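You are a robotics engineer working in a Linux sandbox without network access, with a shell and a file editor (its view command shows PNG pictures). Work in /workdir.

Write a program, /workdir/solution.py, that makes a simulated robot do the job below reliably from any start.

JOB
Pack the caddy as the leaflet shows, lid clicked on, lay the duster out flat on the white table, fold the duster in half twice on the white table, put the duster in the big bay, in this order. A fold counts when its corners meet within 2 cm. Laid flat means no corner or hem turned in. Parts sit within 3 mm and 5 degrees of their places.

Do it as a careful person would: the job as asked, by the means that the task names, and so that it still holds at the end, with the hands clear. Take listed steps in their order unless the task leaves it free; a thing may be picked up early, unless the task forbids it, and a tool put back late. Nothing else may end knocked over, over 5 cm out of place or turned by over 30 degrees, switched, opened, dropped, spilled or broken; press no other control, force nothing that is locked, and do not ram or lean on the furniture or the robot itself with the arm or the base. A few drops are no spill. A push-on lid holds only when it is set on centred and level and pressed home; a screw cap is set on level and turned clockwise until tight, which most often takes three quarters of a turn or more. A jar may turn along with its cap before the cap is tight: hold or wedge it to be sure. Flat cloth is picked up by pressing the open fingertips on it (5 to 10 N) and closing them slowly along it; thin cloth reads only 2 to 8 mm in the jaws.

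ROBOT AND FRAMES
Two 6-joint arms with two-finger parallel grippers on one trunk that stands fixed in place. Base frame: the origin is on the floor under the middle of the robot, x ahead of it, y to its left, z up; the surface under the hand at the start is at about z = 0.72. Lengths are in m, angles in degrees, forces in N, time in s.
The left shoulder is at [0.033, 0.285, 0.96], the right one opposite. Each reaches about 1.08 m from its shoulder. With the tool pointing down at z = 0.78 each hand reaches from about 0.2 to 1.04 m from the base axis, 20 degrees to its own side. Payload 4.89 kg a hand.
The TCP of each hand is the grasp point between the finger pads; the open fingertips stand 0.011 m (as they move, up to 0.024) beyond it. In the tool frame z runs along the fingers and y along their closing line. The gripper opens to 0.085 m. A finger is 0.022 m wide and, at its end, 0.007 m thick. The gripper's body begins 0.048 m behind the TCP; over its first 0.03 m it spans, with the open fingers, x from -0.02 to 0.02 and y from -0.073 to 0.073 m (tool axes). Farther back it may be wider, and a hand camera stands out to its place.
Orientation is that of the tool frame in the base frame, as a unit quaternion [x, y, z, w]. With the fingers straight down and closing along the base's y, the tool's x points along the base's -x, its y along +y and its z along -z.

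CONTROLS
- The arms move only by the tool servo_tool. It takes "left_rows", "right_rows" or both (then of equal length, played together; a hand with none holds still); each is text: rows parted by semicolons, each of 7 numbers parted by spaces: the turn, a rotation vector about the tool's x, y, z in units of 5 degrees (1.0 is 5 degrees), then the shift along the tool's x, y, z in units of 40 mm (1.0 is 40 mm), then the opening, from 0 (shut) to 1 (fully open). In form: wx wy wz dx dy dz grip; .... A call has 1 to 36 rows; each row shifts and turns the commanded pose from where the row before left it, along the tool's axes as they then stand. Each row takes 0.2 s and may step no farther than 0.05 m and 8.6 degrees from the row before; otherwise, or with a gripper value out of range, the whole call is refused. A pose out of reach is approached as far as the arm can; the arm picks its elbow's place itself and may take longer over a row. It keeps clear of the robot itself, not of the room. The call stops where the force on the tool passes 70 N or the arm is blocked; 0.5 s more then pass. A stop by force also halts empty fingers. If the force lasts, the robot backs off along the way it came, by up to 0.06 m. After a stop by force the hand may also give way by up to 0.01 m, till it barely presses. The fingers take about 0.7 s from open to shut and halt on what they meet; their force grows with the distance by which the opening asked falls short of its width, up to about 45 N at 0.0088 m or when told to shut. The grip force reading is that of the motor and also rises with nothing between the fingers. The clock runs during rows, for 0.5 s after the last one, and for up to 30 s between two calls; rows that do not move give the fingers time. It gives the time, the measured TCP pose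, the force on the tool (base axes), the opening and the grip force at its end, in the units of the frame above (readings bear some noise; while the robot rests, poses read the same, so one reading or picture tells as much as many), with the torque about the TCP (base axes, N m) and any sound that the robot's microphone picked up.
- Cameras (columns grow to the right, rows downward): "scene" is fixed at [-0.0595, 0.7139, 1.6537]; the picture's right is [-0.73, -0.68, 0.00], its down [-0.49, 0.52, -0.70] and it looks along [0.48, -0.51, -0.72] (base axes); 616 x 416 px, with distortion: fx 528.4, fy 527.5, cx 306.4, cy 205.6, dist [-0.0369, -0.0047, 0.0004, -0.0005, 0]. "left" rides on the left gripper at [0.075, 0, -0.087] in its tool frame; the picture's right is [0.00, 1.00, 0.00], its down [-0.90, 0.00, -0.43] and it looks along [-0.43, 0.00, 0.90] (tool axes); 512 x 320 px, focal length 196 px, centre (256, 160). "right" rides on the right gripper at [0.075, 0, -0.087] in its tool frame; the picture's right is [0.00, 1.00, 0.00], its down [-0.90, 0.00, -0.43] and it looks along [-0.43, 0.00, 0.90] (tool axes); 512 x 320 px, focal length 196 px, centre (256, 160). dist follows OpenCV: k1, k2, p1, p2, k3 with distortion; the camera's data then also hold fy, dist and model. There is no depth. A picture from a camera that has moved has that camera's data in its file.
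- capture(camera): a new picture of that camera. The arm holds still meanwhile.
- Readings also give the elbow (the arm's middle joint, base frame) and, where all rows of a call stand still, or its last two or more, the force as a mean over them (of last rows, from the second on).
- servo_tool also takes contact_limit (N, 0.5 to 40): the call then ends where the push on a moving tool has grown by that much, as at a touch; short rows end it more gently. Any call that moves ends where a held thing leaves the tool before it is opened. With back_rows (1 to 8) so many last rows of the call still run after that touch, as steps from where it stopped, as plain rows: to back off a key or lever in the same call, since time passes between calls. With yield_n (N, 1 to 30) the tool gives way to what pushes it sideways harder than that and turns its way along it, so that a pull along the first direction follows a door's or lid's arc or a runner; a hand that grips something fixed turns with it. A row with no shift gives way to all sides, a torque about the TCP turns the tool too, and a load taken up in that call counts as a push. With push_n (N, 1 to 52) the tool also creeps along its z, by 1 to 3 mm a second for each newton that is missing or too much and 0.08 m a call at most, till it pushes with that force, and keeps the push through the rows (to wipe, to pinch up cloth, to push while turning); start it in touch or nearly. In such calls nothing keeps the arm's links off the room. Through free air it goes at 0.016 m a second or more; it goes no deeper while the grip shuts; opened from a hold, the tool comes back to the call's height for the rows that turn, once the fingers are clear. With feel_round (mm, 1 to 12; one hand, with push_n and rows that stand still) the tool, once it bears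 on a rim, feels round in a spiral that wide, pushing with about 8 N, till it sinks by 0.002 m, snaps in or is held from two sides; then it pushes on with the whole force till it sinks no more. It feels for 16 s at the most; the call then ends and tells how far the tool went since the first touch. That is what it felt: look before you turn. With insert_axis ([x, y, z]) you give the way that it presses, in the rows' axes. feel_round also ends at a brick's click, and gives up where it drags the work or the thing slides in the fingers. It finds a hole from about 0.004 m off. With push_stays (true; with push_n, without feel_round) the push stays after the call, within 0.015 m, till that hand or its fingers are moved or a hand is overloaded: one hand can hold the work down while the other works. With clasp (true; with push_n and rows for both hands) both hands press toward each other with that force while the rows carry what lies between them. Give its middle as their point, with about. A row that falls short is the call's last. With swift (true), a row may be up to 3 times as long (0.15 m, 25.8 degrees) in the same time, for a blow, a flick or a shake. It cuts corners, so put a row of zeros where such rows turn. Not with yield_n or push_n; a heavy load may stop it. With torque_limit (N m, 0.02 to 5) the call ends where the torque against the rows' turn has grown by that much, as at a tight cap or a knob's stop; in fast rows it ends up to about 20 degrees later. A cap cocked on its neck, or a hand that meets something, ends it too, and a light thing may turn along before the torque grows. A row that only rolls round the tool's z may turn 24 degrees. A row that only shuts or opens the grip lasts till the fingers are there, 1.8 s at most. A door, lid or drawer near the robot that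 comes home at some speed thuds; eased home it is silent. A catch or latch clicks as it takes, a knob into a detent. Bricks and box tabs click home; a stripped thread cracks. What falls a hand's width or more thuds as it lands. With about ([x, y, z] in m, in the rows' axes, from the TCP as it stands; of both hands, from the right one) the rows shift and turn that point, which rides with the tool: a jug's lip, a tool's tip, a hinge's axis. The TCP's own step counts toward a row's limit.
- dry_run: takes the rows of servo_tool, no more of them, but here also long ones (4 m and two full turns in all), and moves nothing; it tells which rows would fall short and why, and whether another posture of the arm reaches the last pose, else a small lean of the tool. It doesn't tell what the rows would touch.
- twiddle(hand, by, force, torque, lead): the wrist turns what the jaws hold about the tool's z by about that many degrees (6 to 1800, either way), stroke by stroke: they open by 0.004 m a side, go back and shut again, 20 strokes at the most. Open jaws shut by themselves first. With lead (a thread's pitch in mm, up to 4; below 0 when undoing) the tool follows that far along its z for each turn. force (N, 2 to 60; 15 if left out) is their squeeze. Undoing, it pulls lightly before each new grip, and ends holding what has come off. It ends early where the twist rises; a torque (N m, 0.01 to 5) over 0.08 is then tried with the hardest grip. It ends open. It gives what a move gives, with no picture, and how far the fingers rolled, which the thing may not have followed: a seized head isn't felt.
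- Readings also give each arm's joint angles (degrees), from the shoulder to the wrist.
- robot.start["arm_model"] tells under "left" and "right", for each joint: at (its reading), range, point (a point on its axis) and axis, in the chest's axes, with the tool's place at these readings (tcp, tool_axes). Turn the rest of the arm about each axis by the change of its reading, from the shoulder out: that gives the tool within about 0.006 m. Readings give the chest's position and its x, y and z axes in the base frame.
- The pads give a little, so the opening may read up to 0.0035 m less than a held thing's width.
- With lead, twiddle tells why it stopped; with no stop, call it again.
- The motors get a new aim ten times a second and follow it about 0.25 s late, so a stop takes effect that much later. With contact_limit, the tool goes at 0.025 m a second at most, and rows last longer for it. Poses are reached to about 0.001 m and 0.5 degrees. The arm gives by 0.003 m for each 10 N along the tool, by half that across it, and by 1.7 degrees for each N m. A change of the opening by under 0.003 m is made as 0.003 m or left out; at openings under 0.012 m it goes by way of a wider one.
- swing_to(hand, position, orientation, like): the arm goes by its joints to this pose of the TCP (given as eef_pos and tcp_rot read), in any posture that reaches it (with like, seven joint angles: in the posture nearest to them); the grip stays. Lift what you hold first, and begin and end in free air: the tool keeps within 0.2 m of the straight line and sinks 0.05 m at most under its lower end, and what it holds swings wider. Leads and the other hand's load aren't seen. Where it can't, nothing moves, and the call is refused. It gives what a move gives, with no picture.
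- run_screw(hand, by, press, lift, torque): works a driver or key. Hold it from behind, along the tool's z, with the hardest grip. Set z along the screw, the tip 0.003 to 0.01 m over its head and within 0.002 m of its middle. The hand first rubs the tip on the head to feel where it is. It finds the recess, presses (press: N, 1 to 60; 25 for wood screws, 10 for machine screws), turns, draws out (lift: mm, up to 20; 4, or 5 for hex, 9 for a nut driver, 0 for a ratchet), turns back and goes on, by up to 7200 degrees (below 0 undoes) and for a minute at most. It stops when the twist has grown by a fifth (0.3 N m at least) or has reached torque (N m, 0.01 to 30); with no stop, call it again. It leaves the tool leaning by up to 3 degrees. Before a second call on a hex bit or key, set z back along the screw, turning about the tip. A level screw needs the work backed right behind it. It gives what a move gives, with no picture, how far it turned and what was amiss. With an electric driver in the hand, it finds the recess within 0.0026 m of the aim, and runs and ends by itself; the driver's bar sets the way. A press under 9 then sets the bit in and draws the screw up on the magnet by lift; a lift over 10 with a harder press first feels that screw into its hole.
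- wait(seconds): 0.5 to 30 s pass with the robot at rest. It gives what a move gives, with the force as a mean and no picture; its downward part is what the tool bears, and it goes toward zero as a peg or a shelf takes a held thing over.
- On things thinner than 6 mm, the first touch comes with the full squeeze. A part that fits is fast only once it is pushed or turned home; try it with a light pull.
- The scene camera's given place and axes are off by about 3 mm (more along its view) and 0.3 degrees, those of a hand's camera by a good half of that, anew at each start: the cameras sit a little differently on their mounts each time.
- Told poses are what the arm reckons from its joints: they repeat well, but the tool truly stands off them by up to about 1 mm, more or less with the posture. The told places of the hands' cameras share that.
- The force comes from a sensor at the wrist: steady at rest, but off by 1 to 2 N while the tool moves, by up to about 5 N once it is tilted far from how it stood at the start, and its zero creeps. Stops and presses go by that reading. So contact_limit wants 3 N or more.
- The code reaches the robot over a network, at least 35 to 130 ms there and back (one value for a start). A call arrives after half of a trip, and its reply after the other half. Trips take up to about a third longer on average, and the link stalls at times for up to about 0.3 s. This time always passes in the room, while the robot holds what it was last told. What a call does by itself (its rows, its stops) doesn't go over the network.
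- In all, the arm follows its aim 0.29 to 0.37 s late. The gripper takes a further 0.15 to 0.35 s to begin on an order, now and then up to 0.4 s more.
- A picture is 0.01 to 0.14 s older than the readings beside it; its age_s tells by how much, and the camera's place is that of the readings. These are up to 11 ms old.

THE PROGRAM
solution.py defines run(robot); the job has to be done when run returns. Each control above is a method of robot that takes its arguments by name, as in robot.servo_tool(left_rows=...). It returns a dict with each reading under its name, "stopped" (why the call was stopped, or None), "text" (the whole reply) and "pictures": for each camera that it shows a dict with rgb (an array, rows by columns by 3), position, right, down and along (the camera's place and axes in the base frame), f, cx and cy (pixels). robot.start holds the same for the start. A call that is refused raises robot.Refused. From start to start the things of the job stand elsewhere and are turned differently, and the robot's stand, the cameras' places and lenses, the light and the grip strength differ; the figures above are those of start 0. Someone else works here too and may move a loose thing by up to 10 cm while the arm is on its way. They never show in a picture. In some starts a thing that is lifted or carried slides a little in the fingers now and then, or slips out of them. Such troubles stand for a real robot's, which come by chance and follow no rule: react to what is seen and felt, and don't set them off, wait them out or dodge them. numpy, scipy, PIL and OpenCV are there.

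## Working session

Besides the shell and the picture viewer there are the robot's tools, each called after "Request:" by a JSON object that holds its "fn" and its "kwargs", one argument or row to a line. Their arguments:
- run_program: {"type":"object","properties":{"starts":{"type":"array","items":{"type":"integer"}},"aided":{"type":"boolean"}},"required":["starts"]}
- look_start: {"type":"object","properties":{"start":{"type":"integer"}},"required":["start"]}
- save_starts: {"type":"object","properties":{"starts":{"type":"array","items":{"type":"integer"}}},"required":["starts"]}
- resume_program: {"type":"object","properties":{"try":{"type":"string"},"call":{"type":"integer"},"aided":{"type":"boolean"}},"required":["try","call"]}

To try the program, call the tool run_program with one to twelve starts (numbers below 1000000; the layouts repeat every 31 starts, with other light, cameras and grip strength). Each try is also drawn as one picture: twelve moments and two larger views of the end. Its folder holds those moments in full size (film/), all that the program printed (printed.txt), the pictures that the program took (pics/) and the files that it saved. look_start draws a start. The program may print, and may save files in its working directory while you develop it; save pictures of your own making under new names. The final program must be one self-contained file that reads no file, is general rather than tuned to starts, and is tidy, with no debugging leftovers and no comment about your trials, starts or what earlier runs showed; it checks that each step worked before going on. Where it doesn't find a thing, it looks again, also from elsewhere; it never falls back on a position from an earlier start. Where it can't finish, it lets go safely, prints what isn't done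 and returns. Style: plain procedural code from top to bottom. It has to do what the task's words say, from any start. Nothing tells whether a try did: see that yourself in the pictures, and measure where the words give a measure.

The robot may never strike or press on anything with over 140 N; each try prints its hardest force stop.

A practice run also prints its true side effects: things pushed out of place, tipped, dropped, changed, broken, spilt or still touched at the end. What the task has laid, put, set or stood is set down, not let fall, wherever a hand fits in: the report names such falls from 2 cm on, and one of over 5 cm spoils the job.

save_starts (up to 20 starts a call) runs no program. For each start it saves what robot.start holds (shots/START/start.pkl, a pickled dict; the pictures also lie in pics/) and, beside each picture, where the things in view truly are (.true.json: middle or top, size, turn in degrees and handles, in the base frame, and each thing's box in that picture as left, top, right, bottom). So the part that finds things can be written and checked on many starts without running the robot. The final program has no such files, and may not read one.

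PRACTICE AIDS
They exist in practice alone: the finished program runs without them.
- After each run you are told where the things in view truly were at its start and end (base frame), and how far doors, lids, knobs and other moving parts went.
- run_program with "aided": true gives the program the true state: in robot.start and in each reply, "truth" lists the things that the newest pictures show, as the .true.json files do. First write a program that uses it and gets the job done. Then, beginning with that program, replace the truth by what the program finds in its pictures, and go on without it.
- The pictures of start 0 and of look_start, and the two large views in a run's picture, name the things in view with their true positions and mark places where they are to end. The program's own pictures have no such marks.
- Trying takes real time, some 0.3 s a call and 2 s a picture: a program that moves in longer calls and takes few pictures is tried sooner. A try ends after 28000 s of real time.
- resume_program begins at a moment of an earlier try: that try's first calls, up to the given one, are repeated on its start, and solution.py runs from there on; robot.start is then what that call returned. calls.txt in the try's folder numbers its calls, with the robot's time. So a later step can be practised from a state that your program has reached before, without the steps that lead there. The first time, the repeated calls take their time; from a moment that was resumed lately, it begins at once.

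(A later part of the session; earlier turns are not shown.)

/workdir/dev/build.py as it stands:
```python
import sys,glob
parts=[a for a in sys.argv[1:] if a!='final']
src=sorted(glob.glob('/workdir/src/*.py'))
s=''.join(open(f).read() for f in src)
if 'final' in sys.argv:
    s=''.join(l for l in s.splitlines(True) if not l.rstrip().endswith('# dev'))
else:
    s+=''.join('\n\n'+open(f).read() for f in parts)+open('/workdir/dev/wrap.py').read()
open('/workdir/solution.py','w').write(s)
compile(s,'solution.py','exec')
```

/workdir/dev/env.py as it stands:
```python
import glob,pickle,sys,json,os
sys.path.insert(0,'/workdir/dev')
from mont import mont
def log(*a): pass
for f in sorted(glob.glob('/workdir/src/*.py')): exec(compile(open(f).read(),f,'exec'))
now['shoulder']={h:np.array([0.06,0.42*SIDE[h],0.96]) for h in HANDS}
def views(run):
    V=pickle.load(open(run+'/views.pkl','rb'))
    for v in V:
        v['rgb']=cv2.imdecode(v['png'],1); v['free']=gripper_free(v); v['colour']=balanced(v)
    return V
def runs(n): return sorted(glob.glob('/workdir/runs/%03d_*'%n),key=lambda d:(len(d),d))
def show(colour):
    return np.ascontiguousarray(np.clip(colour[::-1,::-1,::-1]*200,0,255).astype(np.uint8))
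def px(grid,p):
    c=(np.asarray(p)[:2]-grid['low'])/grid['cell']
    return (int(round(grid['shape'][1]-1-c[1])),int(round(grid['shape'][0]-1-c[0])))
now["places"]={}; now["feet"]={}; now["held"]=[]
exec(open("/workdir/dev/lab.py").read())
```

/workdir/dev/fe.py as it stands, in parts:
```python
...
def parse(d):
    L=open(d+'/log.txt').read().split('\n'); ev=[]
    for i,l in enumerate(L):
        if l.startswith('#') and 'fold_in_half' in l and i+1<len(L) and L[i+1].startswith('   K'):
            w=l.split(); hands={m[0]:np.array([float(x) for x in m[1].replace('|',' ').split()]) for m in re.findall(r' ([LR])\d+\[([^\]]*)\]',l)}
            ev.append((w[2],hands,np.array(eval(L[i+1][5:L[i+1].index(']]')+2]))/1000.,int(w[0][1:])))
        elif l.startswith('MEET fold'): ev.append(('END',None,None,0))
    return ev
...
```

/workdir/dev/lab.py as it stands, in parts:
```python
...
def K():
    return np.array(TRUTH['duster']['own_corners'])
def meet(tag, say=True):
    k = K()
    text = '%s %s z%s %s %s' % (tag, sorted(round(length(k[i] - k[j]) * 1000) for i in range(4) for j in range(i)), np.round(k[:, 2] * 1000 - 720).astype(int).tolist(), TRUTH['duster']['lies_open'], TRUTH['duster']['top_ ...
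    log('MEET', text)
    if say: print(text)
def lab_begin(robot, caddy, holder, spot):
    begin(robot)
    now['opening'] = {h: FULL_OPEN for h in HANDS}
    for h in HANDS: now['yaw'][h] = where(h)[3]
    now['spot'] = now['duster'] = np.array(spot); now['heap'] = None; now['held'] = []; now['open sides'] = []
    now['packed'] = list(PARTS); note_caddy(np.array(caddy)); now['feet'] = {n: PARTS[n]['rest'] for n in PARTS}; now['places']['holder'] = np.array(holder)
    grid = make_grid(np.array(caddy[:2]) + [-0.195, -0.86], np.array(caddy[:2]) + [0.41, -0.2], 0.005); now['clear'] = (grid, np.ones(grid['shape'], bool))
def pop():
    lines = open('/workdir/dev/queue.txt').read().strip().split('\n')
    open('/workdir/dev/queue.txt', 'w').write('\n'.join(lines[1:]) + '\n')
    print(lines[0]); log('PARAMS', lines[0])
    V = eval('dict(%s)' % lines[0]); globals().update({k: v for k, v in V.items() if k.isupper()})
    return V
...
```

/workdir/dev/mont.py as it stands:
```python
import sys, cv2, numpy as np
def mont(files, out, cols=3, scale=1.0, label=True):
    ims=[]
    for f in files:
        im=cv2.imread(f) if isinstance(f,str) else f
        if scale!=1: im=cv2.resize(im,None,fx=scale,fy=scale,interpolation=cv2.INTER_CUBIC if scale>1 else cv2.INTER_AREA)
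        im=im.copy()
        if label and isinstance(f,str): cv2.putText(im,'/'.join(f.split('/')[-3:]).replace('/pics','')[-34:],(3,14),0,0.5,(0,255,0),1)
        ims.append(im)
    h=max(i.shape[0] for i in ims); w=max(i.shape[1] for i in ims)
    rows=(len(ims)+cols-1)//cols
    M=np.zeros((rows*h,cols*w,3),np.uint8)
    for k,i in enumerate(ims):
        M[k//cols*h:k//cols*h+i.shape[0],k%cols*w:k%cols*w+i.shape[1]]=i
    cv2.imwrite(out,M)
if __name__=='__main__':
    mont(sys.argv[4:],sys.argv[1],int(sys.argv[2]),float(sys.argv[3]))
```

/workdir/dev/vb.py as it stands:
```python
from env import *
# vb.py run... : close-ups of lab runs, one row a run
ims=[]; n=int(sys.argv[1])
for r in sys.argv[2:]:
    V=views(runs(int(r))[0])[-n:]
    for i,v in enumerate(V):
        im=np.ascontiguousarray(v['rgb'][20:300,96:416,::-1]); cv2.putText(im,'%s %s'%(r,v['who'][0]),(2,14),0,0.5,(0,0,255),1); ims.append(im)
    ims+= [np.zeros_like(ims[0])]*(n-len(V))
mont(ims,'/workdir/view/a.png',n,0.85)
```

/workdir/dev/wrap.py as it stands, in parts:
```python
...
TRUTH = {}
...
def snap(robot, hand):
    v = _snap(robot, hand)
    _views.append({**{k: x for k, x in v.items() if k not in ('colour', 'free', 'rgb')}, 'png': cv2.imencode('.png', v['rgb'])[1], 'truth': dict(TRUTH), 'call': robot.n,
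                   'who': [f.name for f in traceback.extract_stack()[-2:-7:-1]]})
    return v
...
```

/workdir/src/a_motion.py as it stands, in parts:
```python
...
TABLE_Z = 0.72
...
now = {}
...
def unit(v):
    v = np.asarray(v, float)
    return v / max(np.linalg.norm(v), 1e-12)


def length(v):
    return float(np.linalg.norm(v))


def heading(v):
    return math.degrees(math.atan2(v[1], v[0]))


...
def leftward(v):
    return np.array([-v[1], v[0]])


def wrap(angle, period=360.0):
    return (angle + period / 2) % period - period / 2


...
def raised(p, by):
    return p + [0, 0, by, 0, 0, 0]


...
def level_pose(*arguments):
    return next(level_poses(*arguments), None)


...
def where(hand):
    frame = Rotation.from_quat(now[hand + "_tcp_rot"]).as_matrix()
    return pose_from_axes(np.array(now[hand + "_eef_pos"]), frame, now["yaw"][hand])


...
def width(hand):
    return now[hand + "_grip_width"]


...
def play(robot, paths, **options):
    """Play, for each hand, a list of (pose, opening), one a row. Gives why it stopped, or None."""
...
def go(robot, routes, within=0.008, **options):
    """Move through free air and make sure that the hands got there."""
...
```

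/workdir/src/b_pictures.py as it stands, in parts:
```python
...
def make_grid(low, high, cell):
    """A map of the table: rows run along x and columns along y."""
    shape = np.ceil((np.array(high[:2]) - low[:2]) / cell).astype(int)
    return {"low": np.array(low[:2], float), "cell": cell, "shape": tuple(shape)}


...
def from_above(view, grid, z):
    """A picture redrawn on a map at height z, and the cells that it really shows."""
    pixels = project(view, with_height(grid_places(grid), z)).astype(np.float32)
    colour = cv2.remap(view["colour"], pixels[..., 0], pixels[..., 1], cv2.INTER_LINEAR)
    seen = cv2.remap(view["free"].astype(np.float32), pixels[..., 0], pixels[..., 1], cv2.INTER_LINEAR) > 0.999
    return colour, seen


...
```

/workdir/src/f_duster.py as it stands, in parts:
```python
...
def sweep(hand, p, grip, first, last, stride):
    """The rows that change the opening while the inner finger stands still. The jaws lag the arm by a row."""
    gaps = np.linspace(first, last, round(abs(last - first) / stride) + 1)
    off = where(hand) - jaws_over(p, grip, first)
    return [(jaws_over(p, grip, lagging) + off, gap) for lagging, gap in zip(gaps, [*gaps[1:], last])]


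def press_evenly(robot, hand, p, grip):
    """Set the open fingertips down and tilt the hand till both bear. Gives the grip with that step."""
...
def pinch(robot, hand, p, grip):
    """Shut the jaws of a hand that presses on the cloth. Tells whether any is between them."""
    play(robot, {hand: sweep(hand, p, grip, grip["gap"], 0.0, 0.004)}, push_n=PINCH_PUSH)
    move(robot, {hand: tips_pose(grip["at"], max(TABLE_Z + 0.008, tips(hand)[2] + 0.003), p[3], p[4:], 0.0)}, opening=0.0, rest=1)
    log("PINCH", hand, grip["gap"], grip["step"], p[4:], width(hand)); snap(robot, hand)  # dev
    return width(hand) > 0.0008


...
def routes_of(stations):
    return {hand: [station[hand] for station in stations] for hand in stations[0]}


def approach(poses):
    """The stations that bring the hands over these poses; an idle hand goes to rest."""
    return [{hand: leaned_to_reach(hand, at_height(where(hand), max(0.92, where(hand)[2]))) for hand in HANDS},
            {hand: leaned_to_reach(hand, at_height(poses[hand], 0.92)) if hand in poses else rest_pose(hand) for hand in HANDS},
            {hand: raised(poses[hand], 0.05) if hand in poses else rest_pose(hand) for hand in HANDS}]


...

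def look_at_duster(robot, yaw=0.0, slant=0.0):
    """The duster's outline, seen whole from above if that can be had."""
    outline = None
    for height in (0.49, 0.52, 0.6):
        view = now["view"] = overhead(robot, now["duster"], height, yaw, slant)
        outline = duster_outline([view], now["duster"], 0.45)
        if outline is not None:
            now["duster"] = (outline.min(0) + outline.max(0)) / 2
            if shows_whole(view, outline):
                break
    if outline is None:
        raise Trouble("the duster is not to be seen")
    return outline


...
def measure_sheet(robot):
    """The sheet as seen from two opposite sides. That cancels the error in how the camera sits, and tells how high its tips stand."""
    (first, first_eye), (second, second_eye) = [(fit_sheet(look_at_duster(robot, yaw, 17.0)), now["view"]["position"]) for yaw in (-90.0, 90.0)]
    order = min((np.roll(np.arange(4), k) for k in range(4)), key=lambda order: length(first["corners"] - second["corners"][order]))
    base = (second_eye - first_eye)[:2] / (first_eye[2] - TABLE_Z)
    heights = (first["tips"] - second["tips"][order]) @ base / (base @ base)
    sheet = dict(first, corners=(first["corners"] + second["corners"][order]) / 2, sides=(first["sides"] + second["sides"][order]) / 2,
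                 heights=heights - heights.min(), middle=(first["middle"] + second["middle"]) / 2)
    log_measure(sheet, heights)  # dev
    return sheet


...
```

View /workdir/view/a.png

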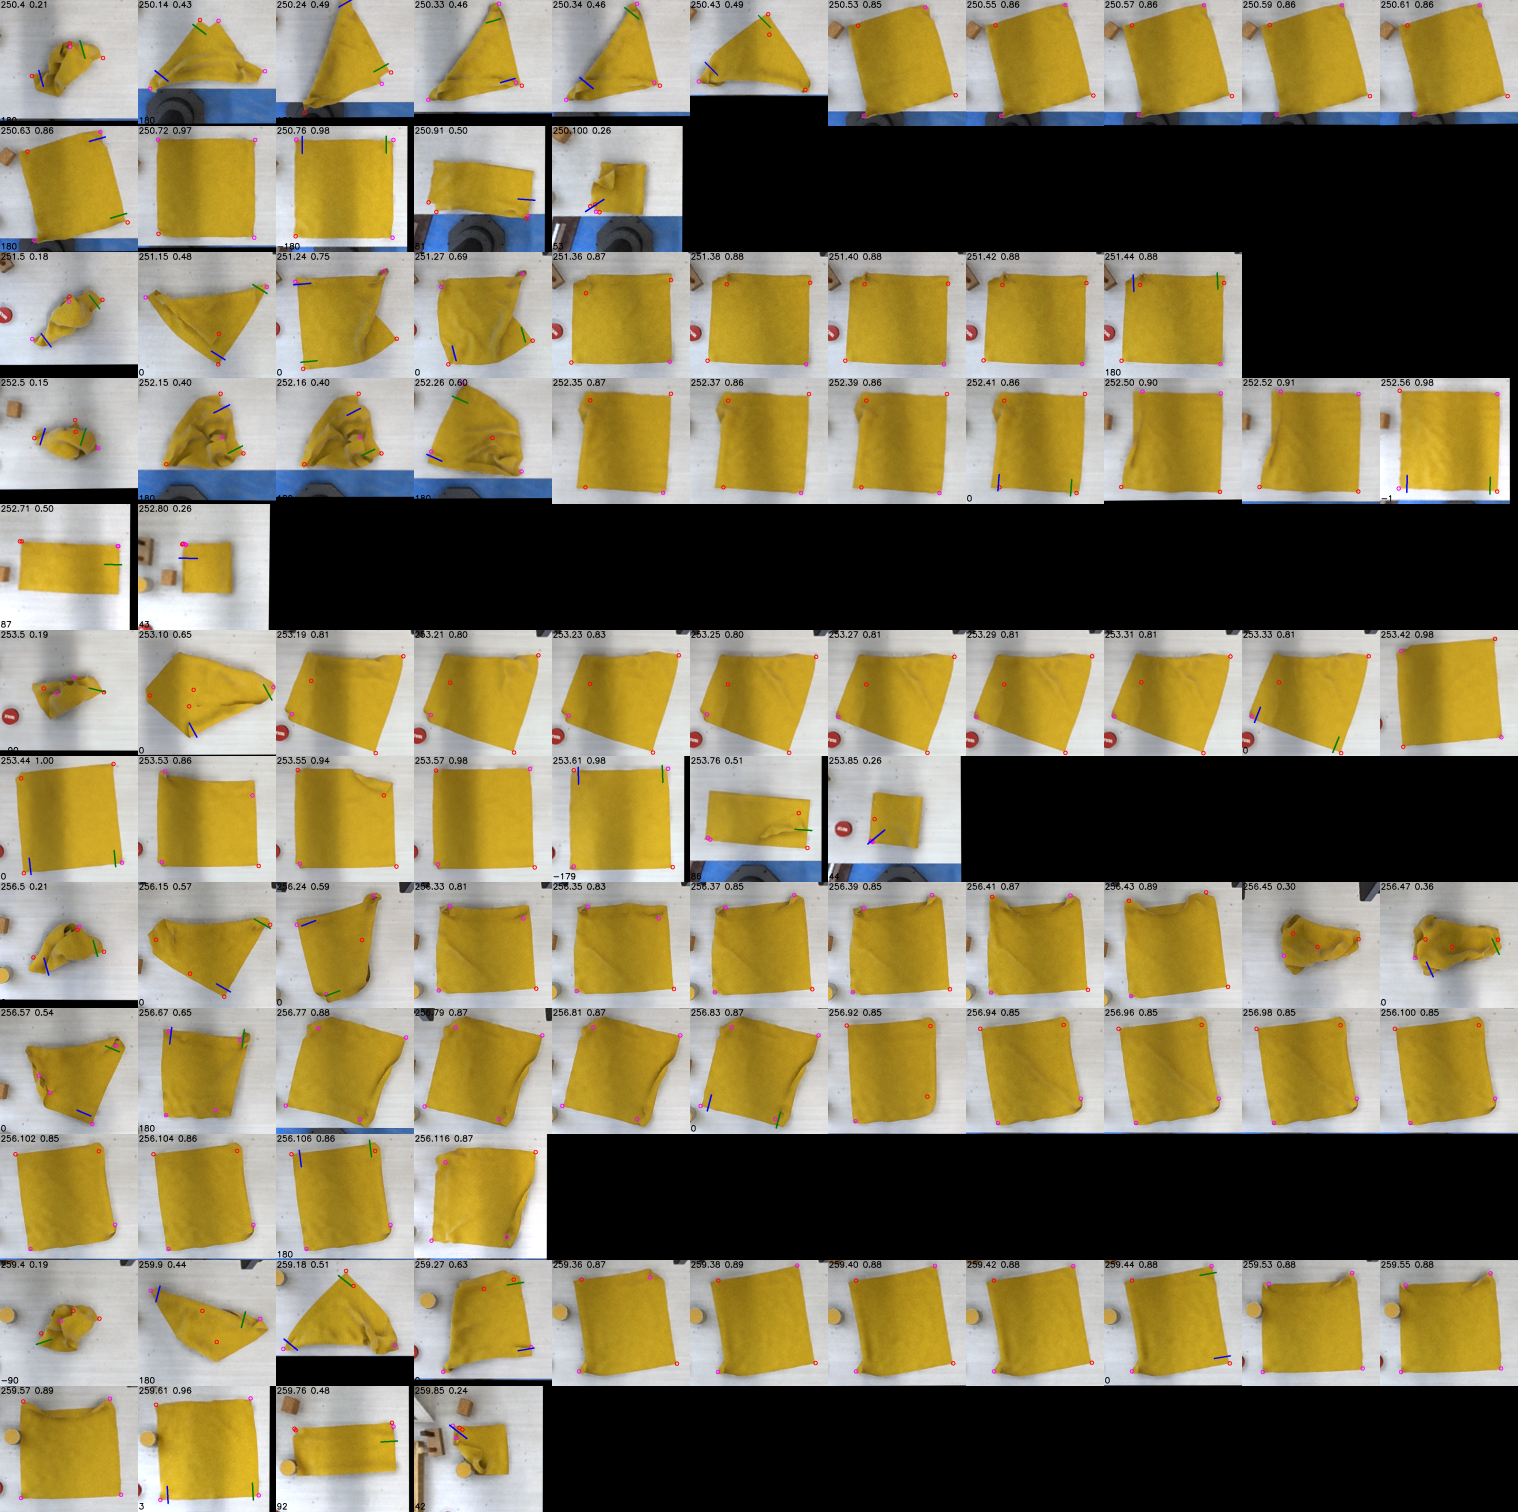

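```bash
cd /workdir/dev; cat > vt.py <<'E'
from env import *
# vt.py run : last close-up after each fold 2, rectified around the corners, raw and contrast-enhanced
ims=[]
for d in runs(int(sys.argv[1])):
    V=views(d); idx=[i for i,v in enumerate(V) if 'fold_in_half' in v['who'] and 'look_at_duster' not in v['who']]
    if not idx: continue
    groups=np.split(idx,np.flatnonzero(np.diff(idx)>1)+1)
    if len(groups)<2: continue
    v=V[groups[1][-1]]; K=np.array(v['truth']['duster']['own_corners']); c=np.median(K[:,:2],0)
    g=make_grid(c-0.07,c+0.07,0.0005); col=from_above(v,g,0.724)[0]; im=show(col)
    L=np.log(col[...,0]+col[...,1]+0.02); e=cv2.GaussianBlur(L,(0,0),2)-cv2.GaussianBlur(L,(0,0),8)
    en=cv2.cvtColor(np.clip(128+e[::-1,::-1]*1500,0,255).astype(np.uint8),cv2.COLOR_GRAY2BGR)
    for k in K:
        p=v['position']+(k-v['position'])*(0.724-v['position'][2])/(k[2]-v['position'][2]); cv2.circle(en,px(g,p),4,(0,0,255),1)
    cv2.putText(im,d[-3:],(2,20),0,0.7,(0,0,0),2); ims+=[im,en]
mont(ims,'/workdir/view/a.png',6,0.9)
E
python3 vt.py 49; grep -h "^PARAMS" ../runs/02[3-9]_*/log.txt | cut -c1-150
```

```text
PARAMS gap=0.03
PARAMS gap=0.03, first=0.02
PARAMS gM=0.04, gO=0.04
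PARAMS gM=0.03, gO=0.034, iM=0.035, lift=0.02
PARAMS gM=0.03, gO=0.034, iM=0.035, lift=0.02
PARAMS gM=0.04, gO=0.032, h=0.035, down=0.025
PARAMS gM=0.04, gO=0.032, h=0.02, down=0.02
```

View /workdir/view/a.png

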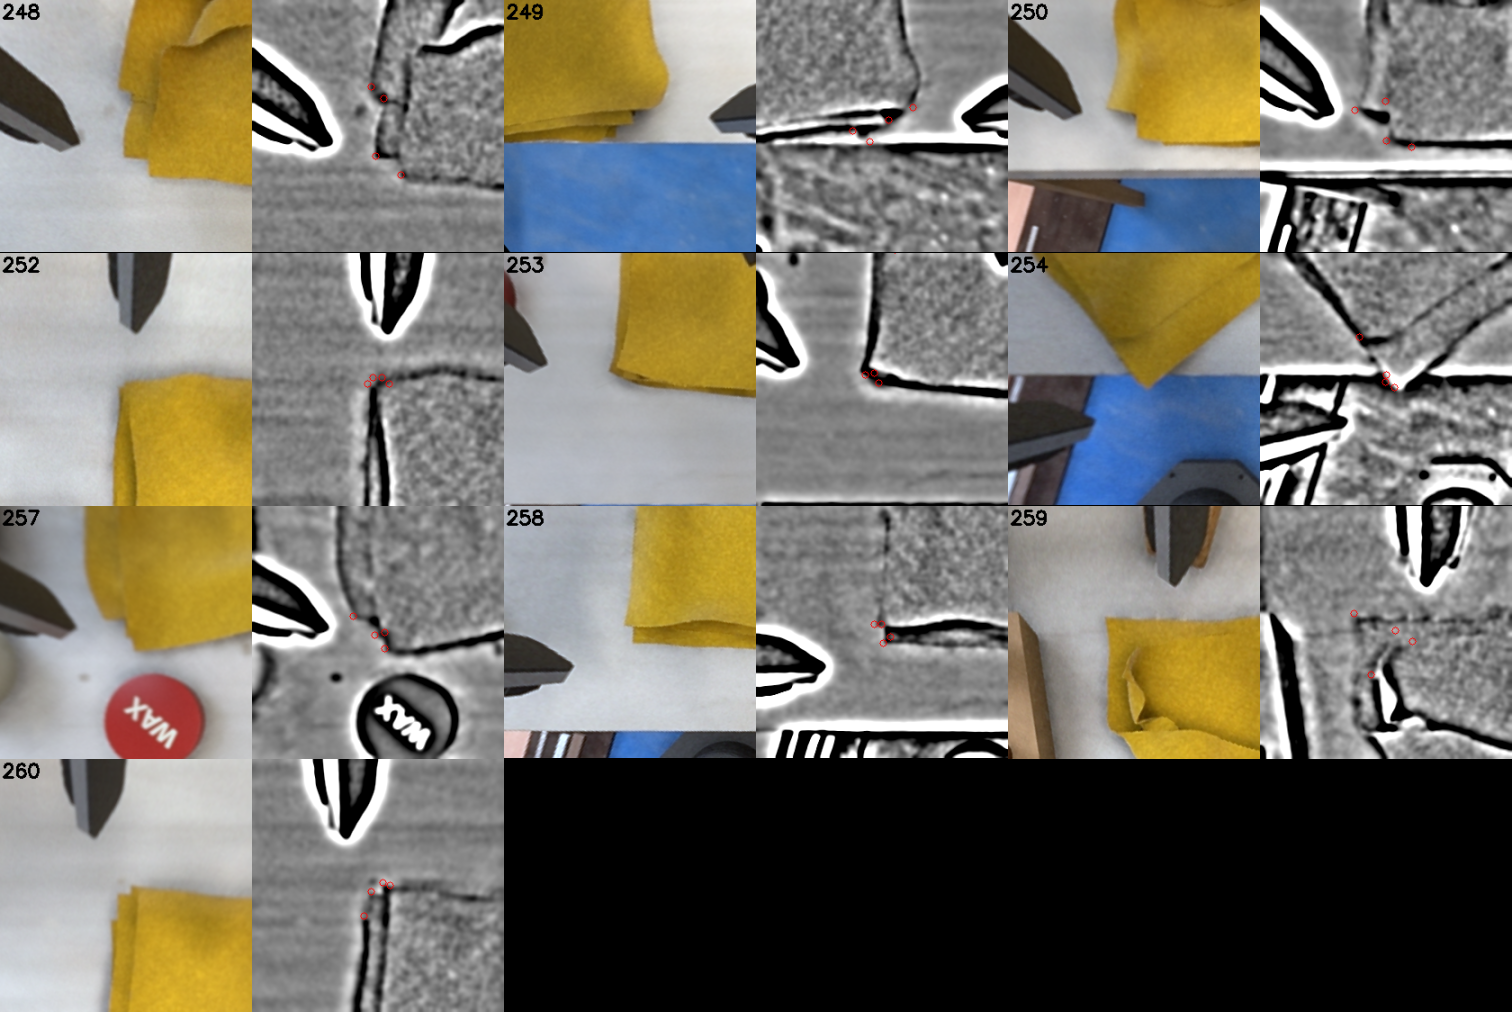

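```bash
cd /workdir; cat dev/x13.py; cat dev/x14.py; sed -n 1,109p src/b_pictures.py | grep -n "^def " ; grep -n "def viewpoint" -A14 src/*.py | cut -d- -f3- | cut -c1-170; grep -n "def snap" -A16 src/b_pictures.py
```

```text
def run(robot):
    V = pop()
    far = TRUTH['white table']['top'][0] > 0.7
    lab_begin(robot, *(([0.658, 0.259, 0.0], [0.754, 0.103, -15.0], [0.6713, -0.1453]) if far else ([0.41, 0.209, 0.0], [0.522, 0.043, 0.0], [0.4709, -0.1977])))
    sheet = measure_sheet(robot); meet('start')
    if sheet['sides'].min() > 0.25:
        sheet = fold_in_half(robot, sheet, 1); meet('fold1')
    else:
        now['open sides'] = [unit(K()[:, :2].mean(0) - sheet['middle'])]
    sheet = fold_in_half(robot, sheet, 2); meet('fold2')
    if V.get('bay', 1): put_in_bay(robot, sheet); meet('bay')
def run(robot):
    V = pop()
    lab_begin(robot, [0.41, 0.209, 0.0], [0.522, 0.043, 0.0], [0.43, -0.15])
    sheet = fit_sheet(look_at_duster(robot, 90.0))
    now['open sides'] = [toward(45), toward(135)]
    put_in_bay(robot, sheet); meet('bay')
5:def snap(robot, hand):
15:def remounted(view, error):
22:def gripper_free(view):
40:def balanced(view):
52:def project(view, points):
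60:def on_level(view, pixels, z):
68:def make_grid(low, high, cell):
74:def grid_places(grid, cells=None):
79:def grid_sample(grid, values, places, outside=0.0):
85:def with_height(places, z):
90:def from_above(view, grid, z):
98:def viewpoint(hand, target, height, yaw=0.0, slant=0.0):
src/b_pictures.py:98:def viewpoint(hand, target, height, yaw=0.0, slant=0.0):
    """A pose from which the camera, this high over the target, has it in the picture's clear upper part."""
    ahead = toward(yaw)
    for back in np.arange(0.0, 0.5, 0.03):
        away = unit(np.array(target[:2]) - now["shoulder"][hand][:2])
        camera = np.append(target[:2] - ahead * height * math.tan(math.radians(slant)) - away * back, TABLE_Z + height)
        sight = np.array(target[:2]) - camera[:2]
        p = pose(camera, 0.0, yaw, unit(sight) * math.degrees(math.atan2(length(sight), height)) - 10 * ahead)
        p[:3] = camera - axes(p) @ CAMERA_ON_TOOL
        if arm_stretch(hand, p)[0] < 0.8:
            break
    return p
5:def snap(robot, hand):
6-    """A picture from a hand's camera, with the hand's pose and a mask of what its gripper leaves free."""
7-    view = dict(robot.capture(camera=hand)["pictures"][hand])
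8-    view["hand"], view["pose"], view["width"] = hand, where(hand), width(hand)
9-    view = remounted(view, now["mount"][hand])
10-    view["free"] = gripper_free(view)
11-    view["colour"] = balanced(view)
12-    return view
13-
14-
15-def remounted(view, error):
16-    """The view from a camera that sits off by this shift (m) and turn (degrees) in its own axes."""
17-    frame = np.stack([view["right"], view["down"], view["along"]], 1).astype(float)
18-    right, down, along = (frame @ turn(error[3:])).T
19-    return dict(view, position=view["position"] + frame @ error[:3], right=right, down=down, along=along)
20-
21-
```

```bash
cd /workdir; cat > dev/x15.py <<'E'
def run(robot):
    global PINCH_PUSH, SHARE
    V = pop()
    far = TRUTH['white table']['top'][0] > 0.7
    lab_begin(robot, *(([0.658, 0.259, 0.0], [0.754, 0.103, -15.0], [0.6713, -0.1453]) if far else ([0.41, 0.209, 0.0], [0.522, 0.043, 0.0], [0.4709, -0.1977])))
    sheet = measure_sheet(robot); meet('start')
    c = sheet['corners']; mids = (c + np.roll(c, -1, 0)) / 2
    i = int(np.argmax(mids @ unit(K()[:, :2].mean(0) - sheet['middle']))); along = unit(c[i - 3] - c[i]); out = -leftward(along)
    hand = 'right'
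    for gap, PINCH_PUSH, SHARE, shift in V['tests']:
        grip = {'at': mids[i] - out * 0.018 + along * (shift - gap / 2), 'out': along, 'gap': gap, 'step': 0.0}
        yaws = wrap(heading(along) - 90, 180) + np.array([-180, 0, 180])
        p = min((q for q in (level_pose(hand, grip['at'], TABLE_Z + 0.008, y, 0.0, (0, 0), along * 0.05) for y in yaws) if q is not None), key=lambda q: abs(q[3]) + 10 * length(q[4:]))
        now['opening'][hand] = gap
        go(robot, routes_of(approach({hand: p})), 0.02)
        grip = press_evenly(robot, hand, p, grip); k0 = K()
        pinch(robot, hand, p, grip)
        print(gap, PINCH_PUSH, SHARE, 'w', width(hand), 'drawn', np.round((K() - k0)[:, :2] @ along * 1000), 'at', np.round((k0[:, :2] - mids[i]) @ along * 1000))
        held = where(hand); go(robot, {hand: raised(held, 0.025)}, rest=2); snap(robot, hand)
        print('   lifted', np.round((K() - k0)[:, :2] @ along * 1000), width(hand))
        go(robot, {hand: held}, rest=1)
        play(robot, {hand: [(held, 0.0)] * 4}, push_n=8, push_stays=True)
        play(robot, {hand: sweep(hand, p, grip, 0.0, 0.085, 0.005)}, push_n=8)
        go(robot, {hand: raised(where(hand), 0.06)}, 0.03); snap(robot, hand)
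        print('   reopened', np.round((K() - k0)[:, :2] @ along * 1000))
E
echo "tests=[(0.08,20,0.6,0.0),(0.08,30,0.6,0.0)]" > dev/queue.txt; python3 dev/build.py dev/lab.py dev/x15.py
```

```text
(no output)
```

Request:
{"fn": "resume_program", "kwargs": {
  "try": "018_start155",
  "call": 287,
  "aided": true
}}

```text
start 155: the program ran to its end; ended at 674 s after 31 calls; force stops 1, the hardest at 70 N; side effects: none; picture: runs/050_start155/film.png
truly, at the start (base frame, m): little wax tin middle [0.292, 0.03, 0.736], turned 120.0 degrees; cork block middle [0.388, 0.03, 0.735], turned -6.0 degrees; dark filler stick middle [0.547, 0.043, 0.755], turned -90.0 degrees; wax brush middle [0.497, 0.043, 0.767], turned -90.0 degrees; red wax lid middle [0.557, -0.063, 0.725], turned 7.0 degrees; duster middle [0.465, -0.226, 0.744], its own corners [[0.505, -0.272, 0.721], [0.454, -0.365, 0.721], [0.537, -0.259, 0.735], [0.399, -0.083, 0.721]], 21% lying open; white table top [0.517, -0.06, 0.72], turned -90.0 degrees; big bay top [0.444, 0.21, 0.725], turned -90.0 degrees; caddy leaflet middle [0.718, 0.28, 0.853], turned -92.0 degrees; brush holder middle [0.522, 0.043, 0.73], turned -90.0 degrees; polishing caddy middle [0.408, 0.21, 0.734], turned -90.0 degrees
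truly, at the end (base frame, m): little wax tin middle [0.297, 0.28, 0.742], turned 98.0 degrees; cork block middle [0.296, 0.217, 0.741], turned -90.0 degrees; dark filler stick middle [0.296, 0.167, 0.756], turned 179.0 degrees; wax brush middle [0.296, 0.126, 0.768], turned -116.0 degrees; red wax lid middle [0.297, 0.28, 0.758], turned -14.0 degrees; duster middle [0.508, -0.194, 0.722], its own corners [[0.442, -0.032, 0.721], [0.673, -0.232, 0.722], [0.686, -0.241, 0.721], [0.443, -0.032, 0.721]], 50% lying open; white table top [0.517, -0.06, 0.72], turned -90.0 degrees; big bay top [0.446, 0.209, 0.725], turned -90.0 degrees; brush holder middle [0.522, 0.043, 0.73], turned -90.0 degrees; polishing caddy middle [0.41, 0.209, 0.734], turned -90.0 degrees; caddy leaflet middle [0.718, 0.28, 0.853], turned -92.0 degrees
tests=[(0.08,20,0.6,0.0),(0.08,30,0.6,0.0)]
start [1, 7, 328, 328, 334, 334] z[1, 2, 1, 1] 0.52 0.73
0.08 20 0.6 w 0.0428 drawn [-83.  10.   5. -83.] at [ 163. -160. -166.  163.]
   lifted [-93.  18.  13. -91.] 0.0032
   reopened [-4. 15. 11. -3.]
0.08 30 0.6 w 0.0485 drawn [-57. -18. -23. -57.] at [ 138. -119. -129.  139.]
   lifted [-56. -24. -30. -56.] 0.0027
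   reopened [ 12. -35. -41.  11.]
```

```bash
cd /workdir; grep -v "^   K" runs/050_start155/log.txt | sed -n 14,40p | cut -c1-250; grep "^   K" runs/050_start155/log.txt | cut -c1-330 | grep stopped; cd dev; python3 vb.py 6 50
```

```text
PINCH right 0.08 0.0 [0.0, 0.0] 0.0428
#10 capture 2 right pinch [[0.502, -0.071, 0.721], [0.659, -0.24, 0.722], [0.669, -0.245, 0.721], [0.501, -0.072, 0.721]] 0.41 0.759
#11 636.8    R3[0.5547 -0.1892 0.7717|45.0 0.1 -0.3] F[0.6, 0.5, -1.2] w0.0032
#12 capture 3 right  [[0.512, -0.076, 0.721], [0.656, -0.231, 0.722], [0.667, -0.235, 0.721], [0.51, -0.075, 0.721]] 0.4 0.781
#13 638.0    R2[0.5552 -0.1891 0.7489|45.0 -0.2 -0.7] F[-1.3, -1.2, 9.3] w0.0032
#14 639.5 _run_code {'push_n': 8, 'push_stays': True}  R4[0.5551 -0.1888 0.7484|44.9 -0.0 -0.3] F[0.5, -1.4, 7.6] w0.0032
#15 643.8 _run_code {'push_n': 8}  R18[0.5253 -0.1595 0.7315|44.9 0.4 -0.3] F[1.8, -2.1, 9.2] w0.0860
#16 644.9    R2[0.5244 -0.1587 0.7873|44.9 -0.3 -0.2] F[0.3, 0.5, -0.6] w0.0853
#17 capture 4 right  [[0.425, -0.036, 0.721], [0.664, -0.227, 0.722], [0.674, -0.231, 0.721], [0.424, -0.036, 0.721]] 0.5 0.736
#18 647.4    L8[0.4497 0.4498 1.0799|0.2 0.1 0.1] F[0.5, 0.0, 0.5] w0.0848 R8[0.5561 -0.1880 0.8023|45.4 0.0 0.0] F[0.7, 0.4, -0.3] w0.0805
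#19 649.1 press_evenly   R5[0.5276 -0.1595 0.7410|45.4 0.1 0.0] F[0.5, 0.3, -0.1] w0.0805 T[-0.03, 0.03, 0.0]
#20 651.7 press_evenly {'push_n': 30, 'push_stays': True}  R6[0.5282 -0.1593 0.7239|44.8 0.1 0.0] F[1.1, 0.6, 8.8] w0.0845 T[-0.03, 0.09, 0.0]
SHARE right 0.0 0.5583 [0.6, 0.3, 8.9] -0.0074
#21 661.4 pinch {'push_n': 30}  R21[0.5558 -0.1856 0.7051|44.8 0.3 0.5] F[-8.4, 4.4, 34.5] w0.0880 T[0.3, 0.28, -0.22]
#22 662.4 pinch   R3[0.5553 -0.1893 0.7400|45.3 -0.2 -0.4] F[1.1, 0.5, -0.8] w0.0485 T[-0.04, 0.12, 0.02]
PINCH right 0.08 0.0 [0.0, 0.0] 0.0485
#23 capture 5 right pinch [[0.5, -0.072, 0.721], [0.667, -0.214, 0.722], [0.681, -0.22, 0.721], [0.499, -0.072, 0.721]] 0.43 0.757
#24 664.5    R3[0.5550 -0.1896 0.7651|45.3 -0.2 -0.6] F[0.8, 0.4, -0.1] w0.0027
#25 capture 6 right  [[0.499, -0.071, 0.721], [0.67, -0.219, 0.722], [0.685, -0.227, 0.721], [0.498, -0.071, 0.721]] 0.44 0.766
#26 665.7    R2[0.5564 -0.1890 0.7495|45.3 0.2 -0.2] F[-3.3, -2.4, 23.9] w0.0027
#27 666.8    R2[0.5559 -0.1894 0.7461|45.3 -0.1 -0.4] F[-6.9, -4.2, 42.6] w0.0027
#28 668.4 _run_code {'push_n': 8, 'push_stays': True}  R4[0.5555 -0.1891 0.7467|45.2 -0.3 -0.4] F[2.2, -0.7, 9.5] w0.0027
#29 672.7 _run_code {'push_n': 8}  R18[0.5246 -0.1594 0.7316|45.2 -0.1 -0.9] F[2.2, -1.5, 9.2] w0.0865
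#30 673.8    R2[0.5239 -0.1594 0.7877|45.2 -0.3 -0.5] F[0.8, 0.1, -0.4] w0.0853
#31 capture 7 right  [[0.442, -0.032, 0.721], [0.673, -0.232, 0.722], [0.686, -0.241, 0.721], [0.443, -0.032, 0.721]] 0.5 0.738
   K [[502, -71, 721], [659, -240, 722], [669, -245, 721], [501, -72, 721]] stopped in row 2 (right hand): the held thing left the tool; the commanded pose is now the measured one
   K [[500, -72, 721], [670, -217, 722], [681, -220, 721], [499, -72, 721]] stopped in row 3 (right hand): the held thing left the tool; the commanded pose is now the measured one
```

View /workdir/view/a.png

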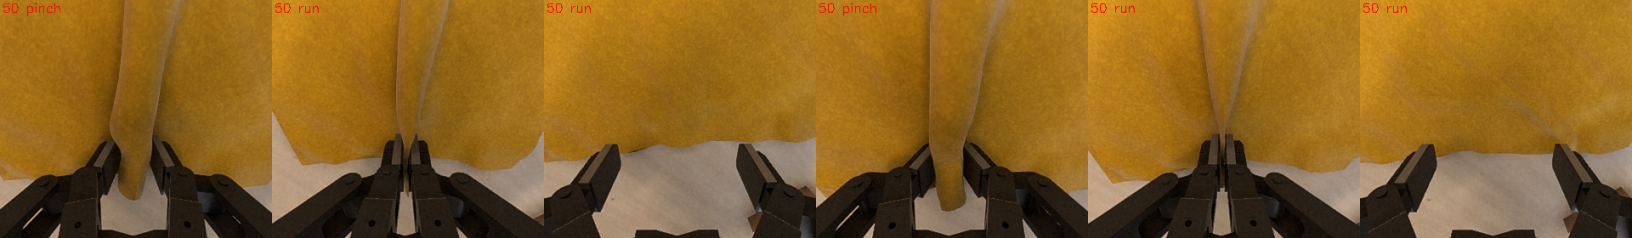

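```bash
cd /workdir; grep -v "^   K" runs/050_start155/log.txt | sed -n 9,13p | cut -c1-200; echo "tests=[(0.08,9,0.55,0.0),(0.06,10,0.55,0.05),(0.07,10,0.55,-0.05)]" > dev/queue.txt
```

```text
#6 625.8 press_evenly   R5[0.5275 -0.1601 0.7406|45.0 0.2 -0.2] F[0.1, 0.3, -0.4] w0.0805 T[-0.04, 0.0, 0.02]
#7 628.4 press_evenly {'push_n': 20, 'push_stays': True}  R6[0.5286 -0.1591 0.7323|44.9 0.8 0.1] F[-0.8, -1.0, 18.7] w0.0833 T[-0.07, -0.05, -0.04]
SHARE right 0.0 0.4691 [-0.9, -1.3, 19.1] 0.0005
#8 633.7 pinch {'push_n': 20}  R21[0.5562 -0.1860 0.7200|45.3 0.2 0.4] F[-2.2, 3.2, 13.7] w0.0660 T[0.05, 0.08, 0.05]
#9 634.7 pinch   R2[0.5547 -0.1890 0.7463|45.0 -0.1 -0.4] F[0.8, 0.5, -1.0] w0.0428 T[-0.06, 0.08, -0.03]
```

Request:
{"fn": "resume_program", "kwargs": {
  "try": "018_start155",
  "call": 287,
  "aided": true
}}

```text
start 155: the program ran to its end; ended at 687 s after 43 calls; force stops 0; side effects: none; picture: runs/051_start155/film.png
truly, at the start (base frame, m): little wax tin middle [0.292, 0.03, 0.736], turned 120.0 degrees; cork block middle [0.388, 0.03, 0.735], turned -6.0 degrees; dark filler stick middle [0.547, 0.043, 0.755], turned -90.0 degrees; wax brush middle [0.497, 0.043, 0.767], turned -90.0 degrees; red wax lid middle [0.557, -0.063, 0.725], turned 7.0 degrees; duster middle [0.465, -0.226, 0.744], its own corners [[0.505, -0.272, 0.721], [0.454, -0.365, 0.721], [0.537, -0.259, 0.735], [0.399, -0.083, 0.721]], 21% lying open; white table top [0.517, -0.06, 0.72], turned -90.0 degrees; big bay top [0.444, 0.21, 0.725], turned -90.0 degrees; caddy leaflet middle [0.718, 0.28, 0.853], turned -92.0 degrees; brush holder middle [0.522, 0.043, 0.73], turned -90.0 degrees; polishing caddy middle [0.408, 0.21, 0.734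], turned -90.0 degrees
truly, at the end (base frame, m): little wax tin middle [0.297, 0.28, 0.742], turned 98.0 degrees; cork block middle [0.296, 0.217, 0.741], turned -90.0 degrees; dark filler stick middle [0.296, 0.167, 0.756], turned 179.0 degrees; wax brush middle [0.296, 0.126, 0.768], turned -116.0 degrees; red wax lid middle [0.297, 0.28, 0.758], turned -14.0 degrees; duster middle [0.497, -0.194, 0.724], its own corners [[0.495, -0.042, 0.721], [0.644, -0.244, 0.722], [0.649, -0.244, 0.721], [0.494, -0.043, 0.721]], 45% lying open; white table top [0.517, -0.06, 0.72], turned -90.0 degrees; big bay top [0.446, 0.209, 0.725], turned -90.0 degrees; brush holder middle [0.522, 0.043, 0.73], turned -90.0 degrees; caddy leaflet middle [0.718, 0.28, 0.853], turned -92.0 degrees; polishing caddy middle [0.41, 0.209, 0.734], turned -90.0 degrees
tests=[(0.08,9,0.55,0.0),(0.06,10,0.55,0.05),(0.07,10,0.55,-0.05)]
start [1, 7, 328, 328, 334, 334] z[1, 2, 1, 1] 0.52 0.73
0.08 9 0.55 w 0.0032 drawn [-93.  -6.  -6. -92.] at [ 167. -161. -168.  167.]
   lifted [-100.   -3.   -4.  -98.] 0.0032
   reopened [-14.  -3.  -3. -13.]
0.06 10 0.55 w 0.0115 drawn [-63.   1.   1. -61.] at [ 153. -164. -171.  153.]
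   lifted [-68.   1.   1. -64.] 0.0115
   reopened [11.  7.  8.  8.]
0.07 10 0.55 w 0.012 drawn [-62. -13. -13. -60.] at [ 164. -157. -164.  162.]
   lifted [-62.  -8. -14. -61.] 0.012
   reopened [-58.  15.  18. -56.]
```

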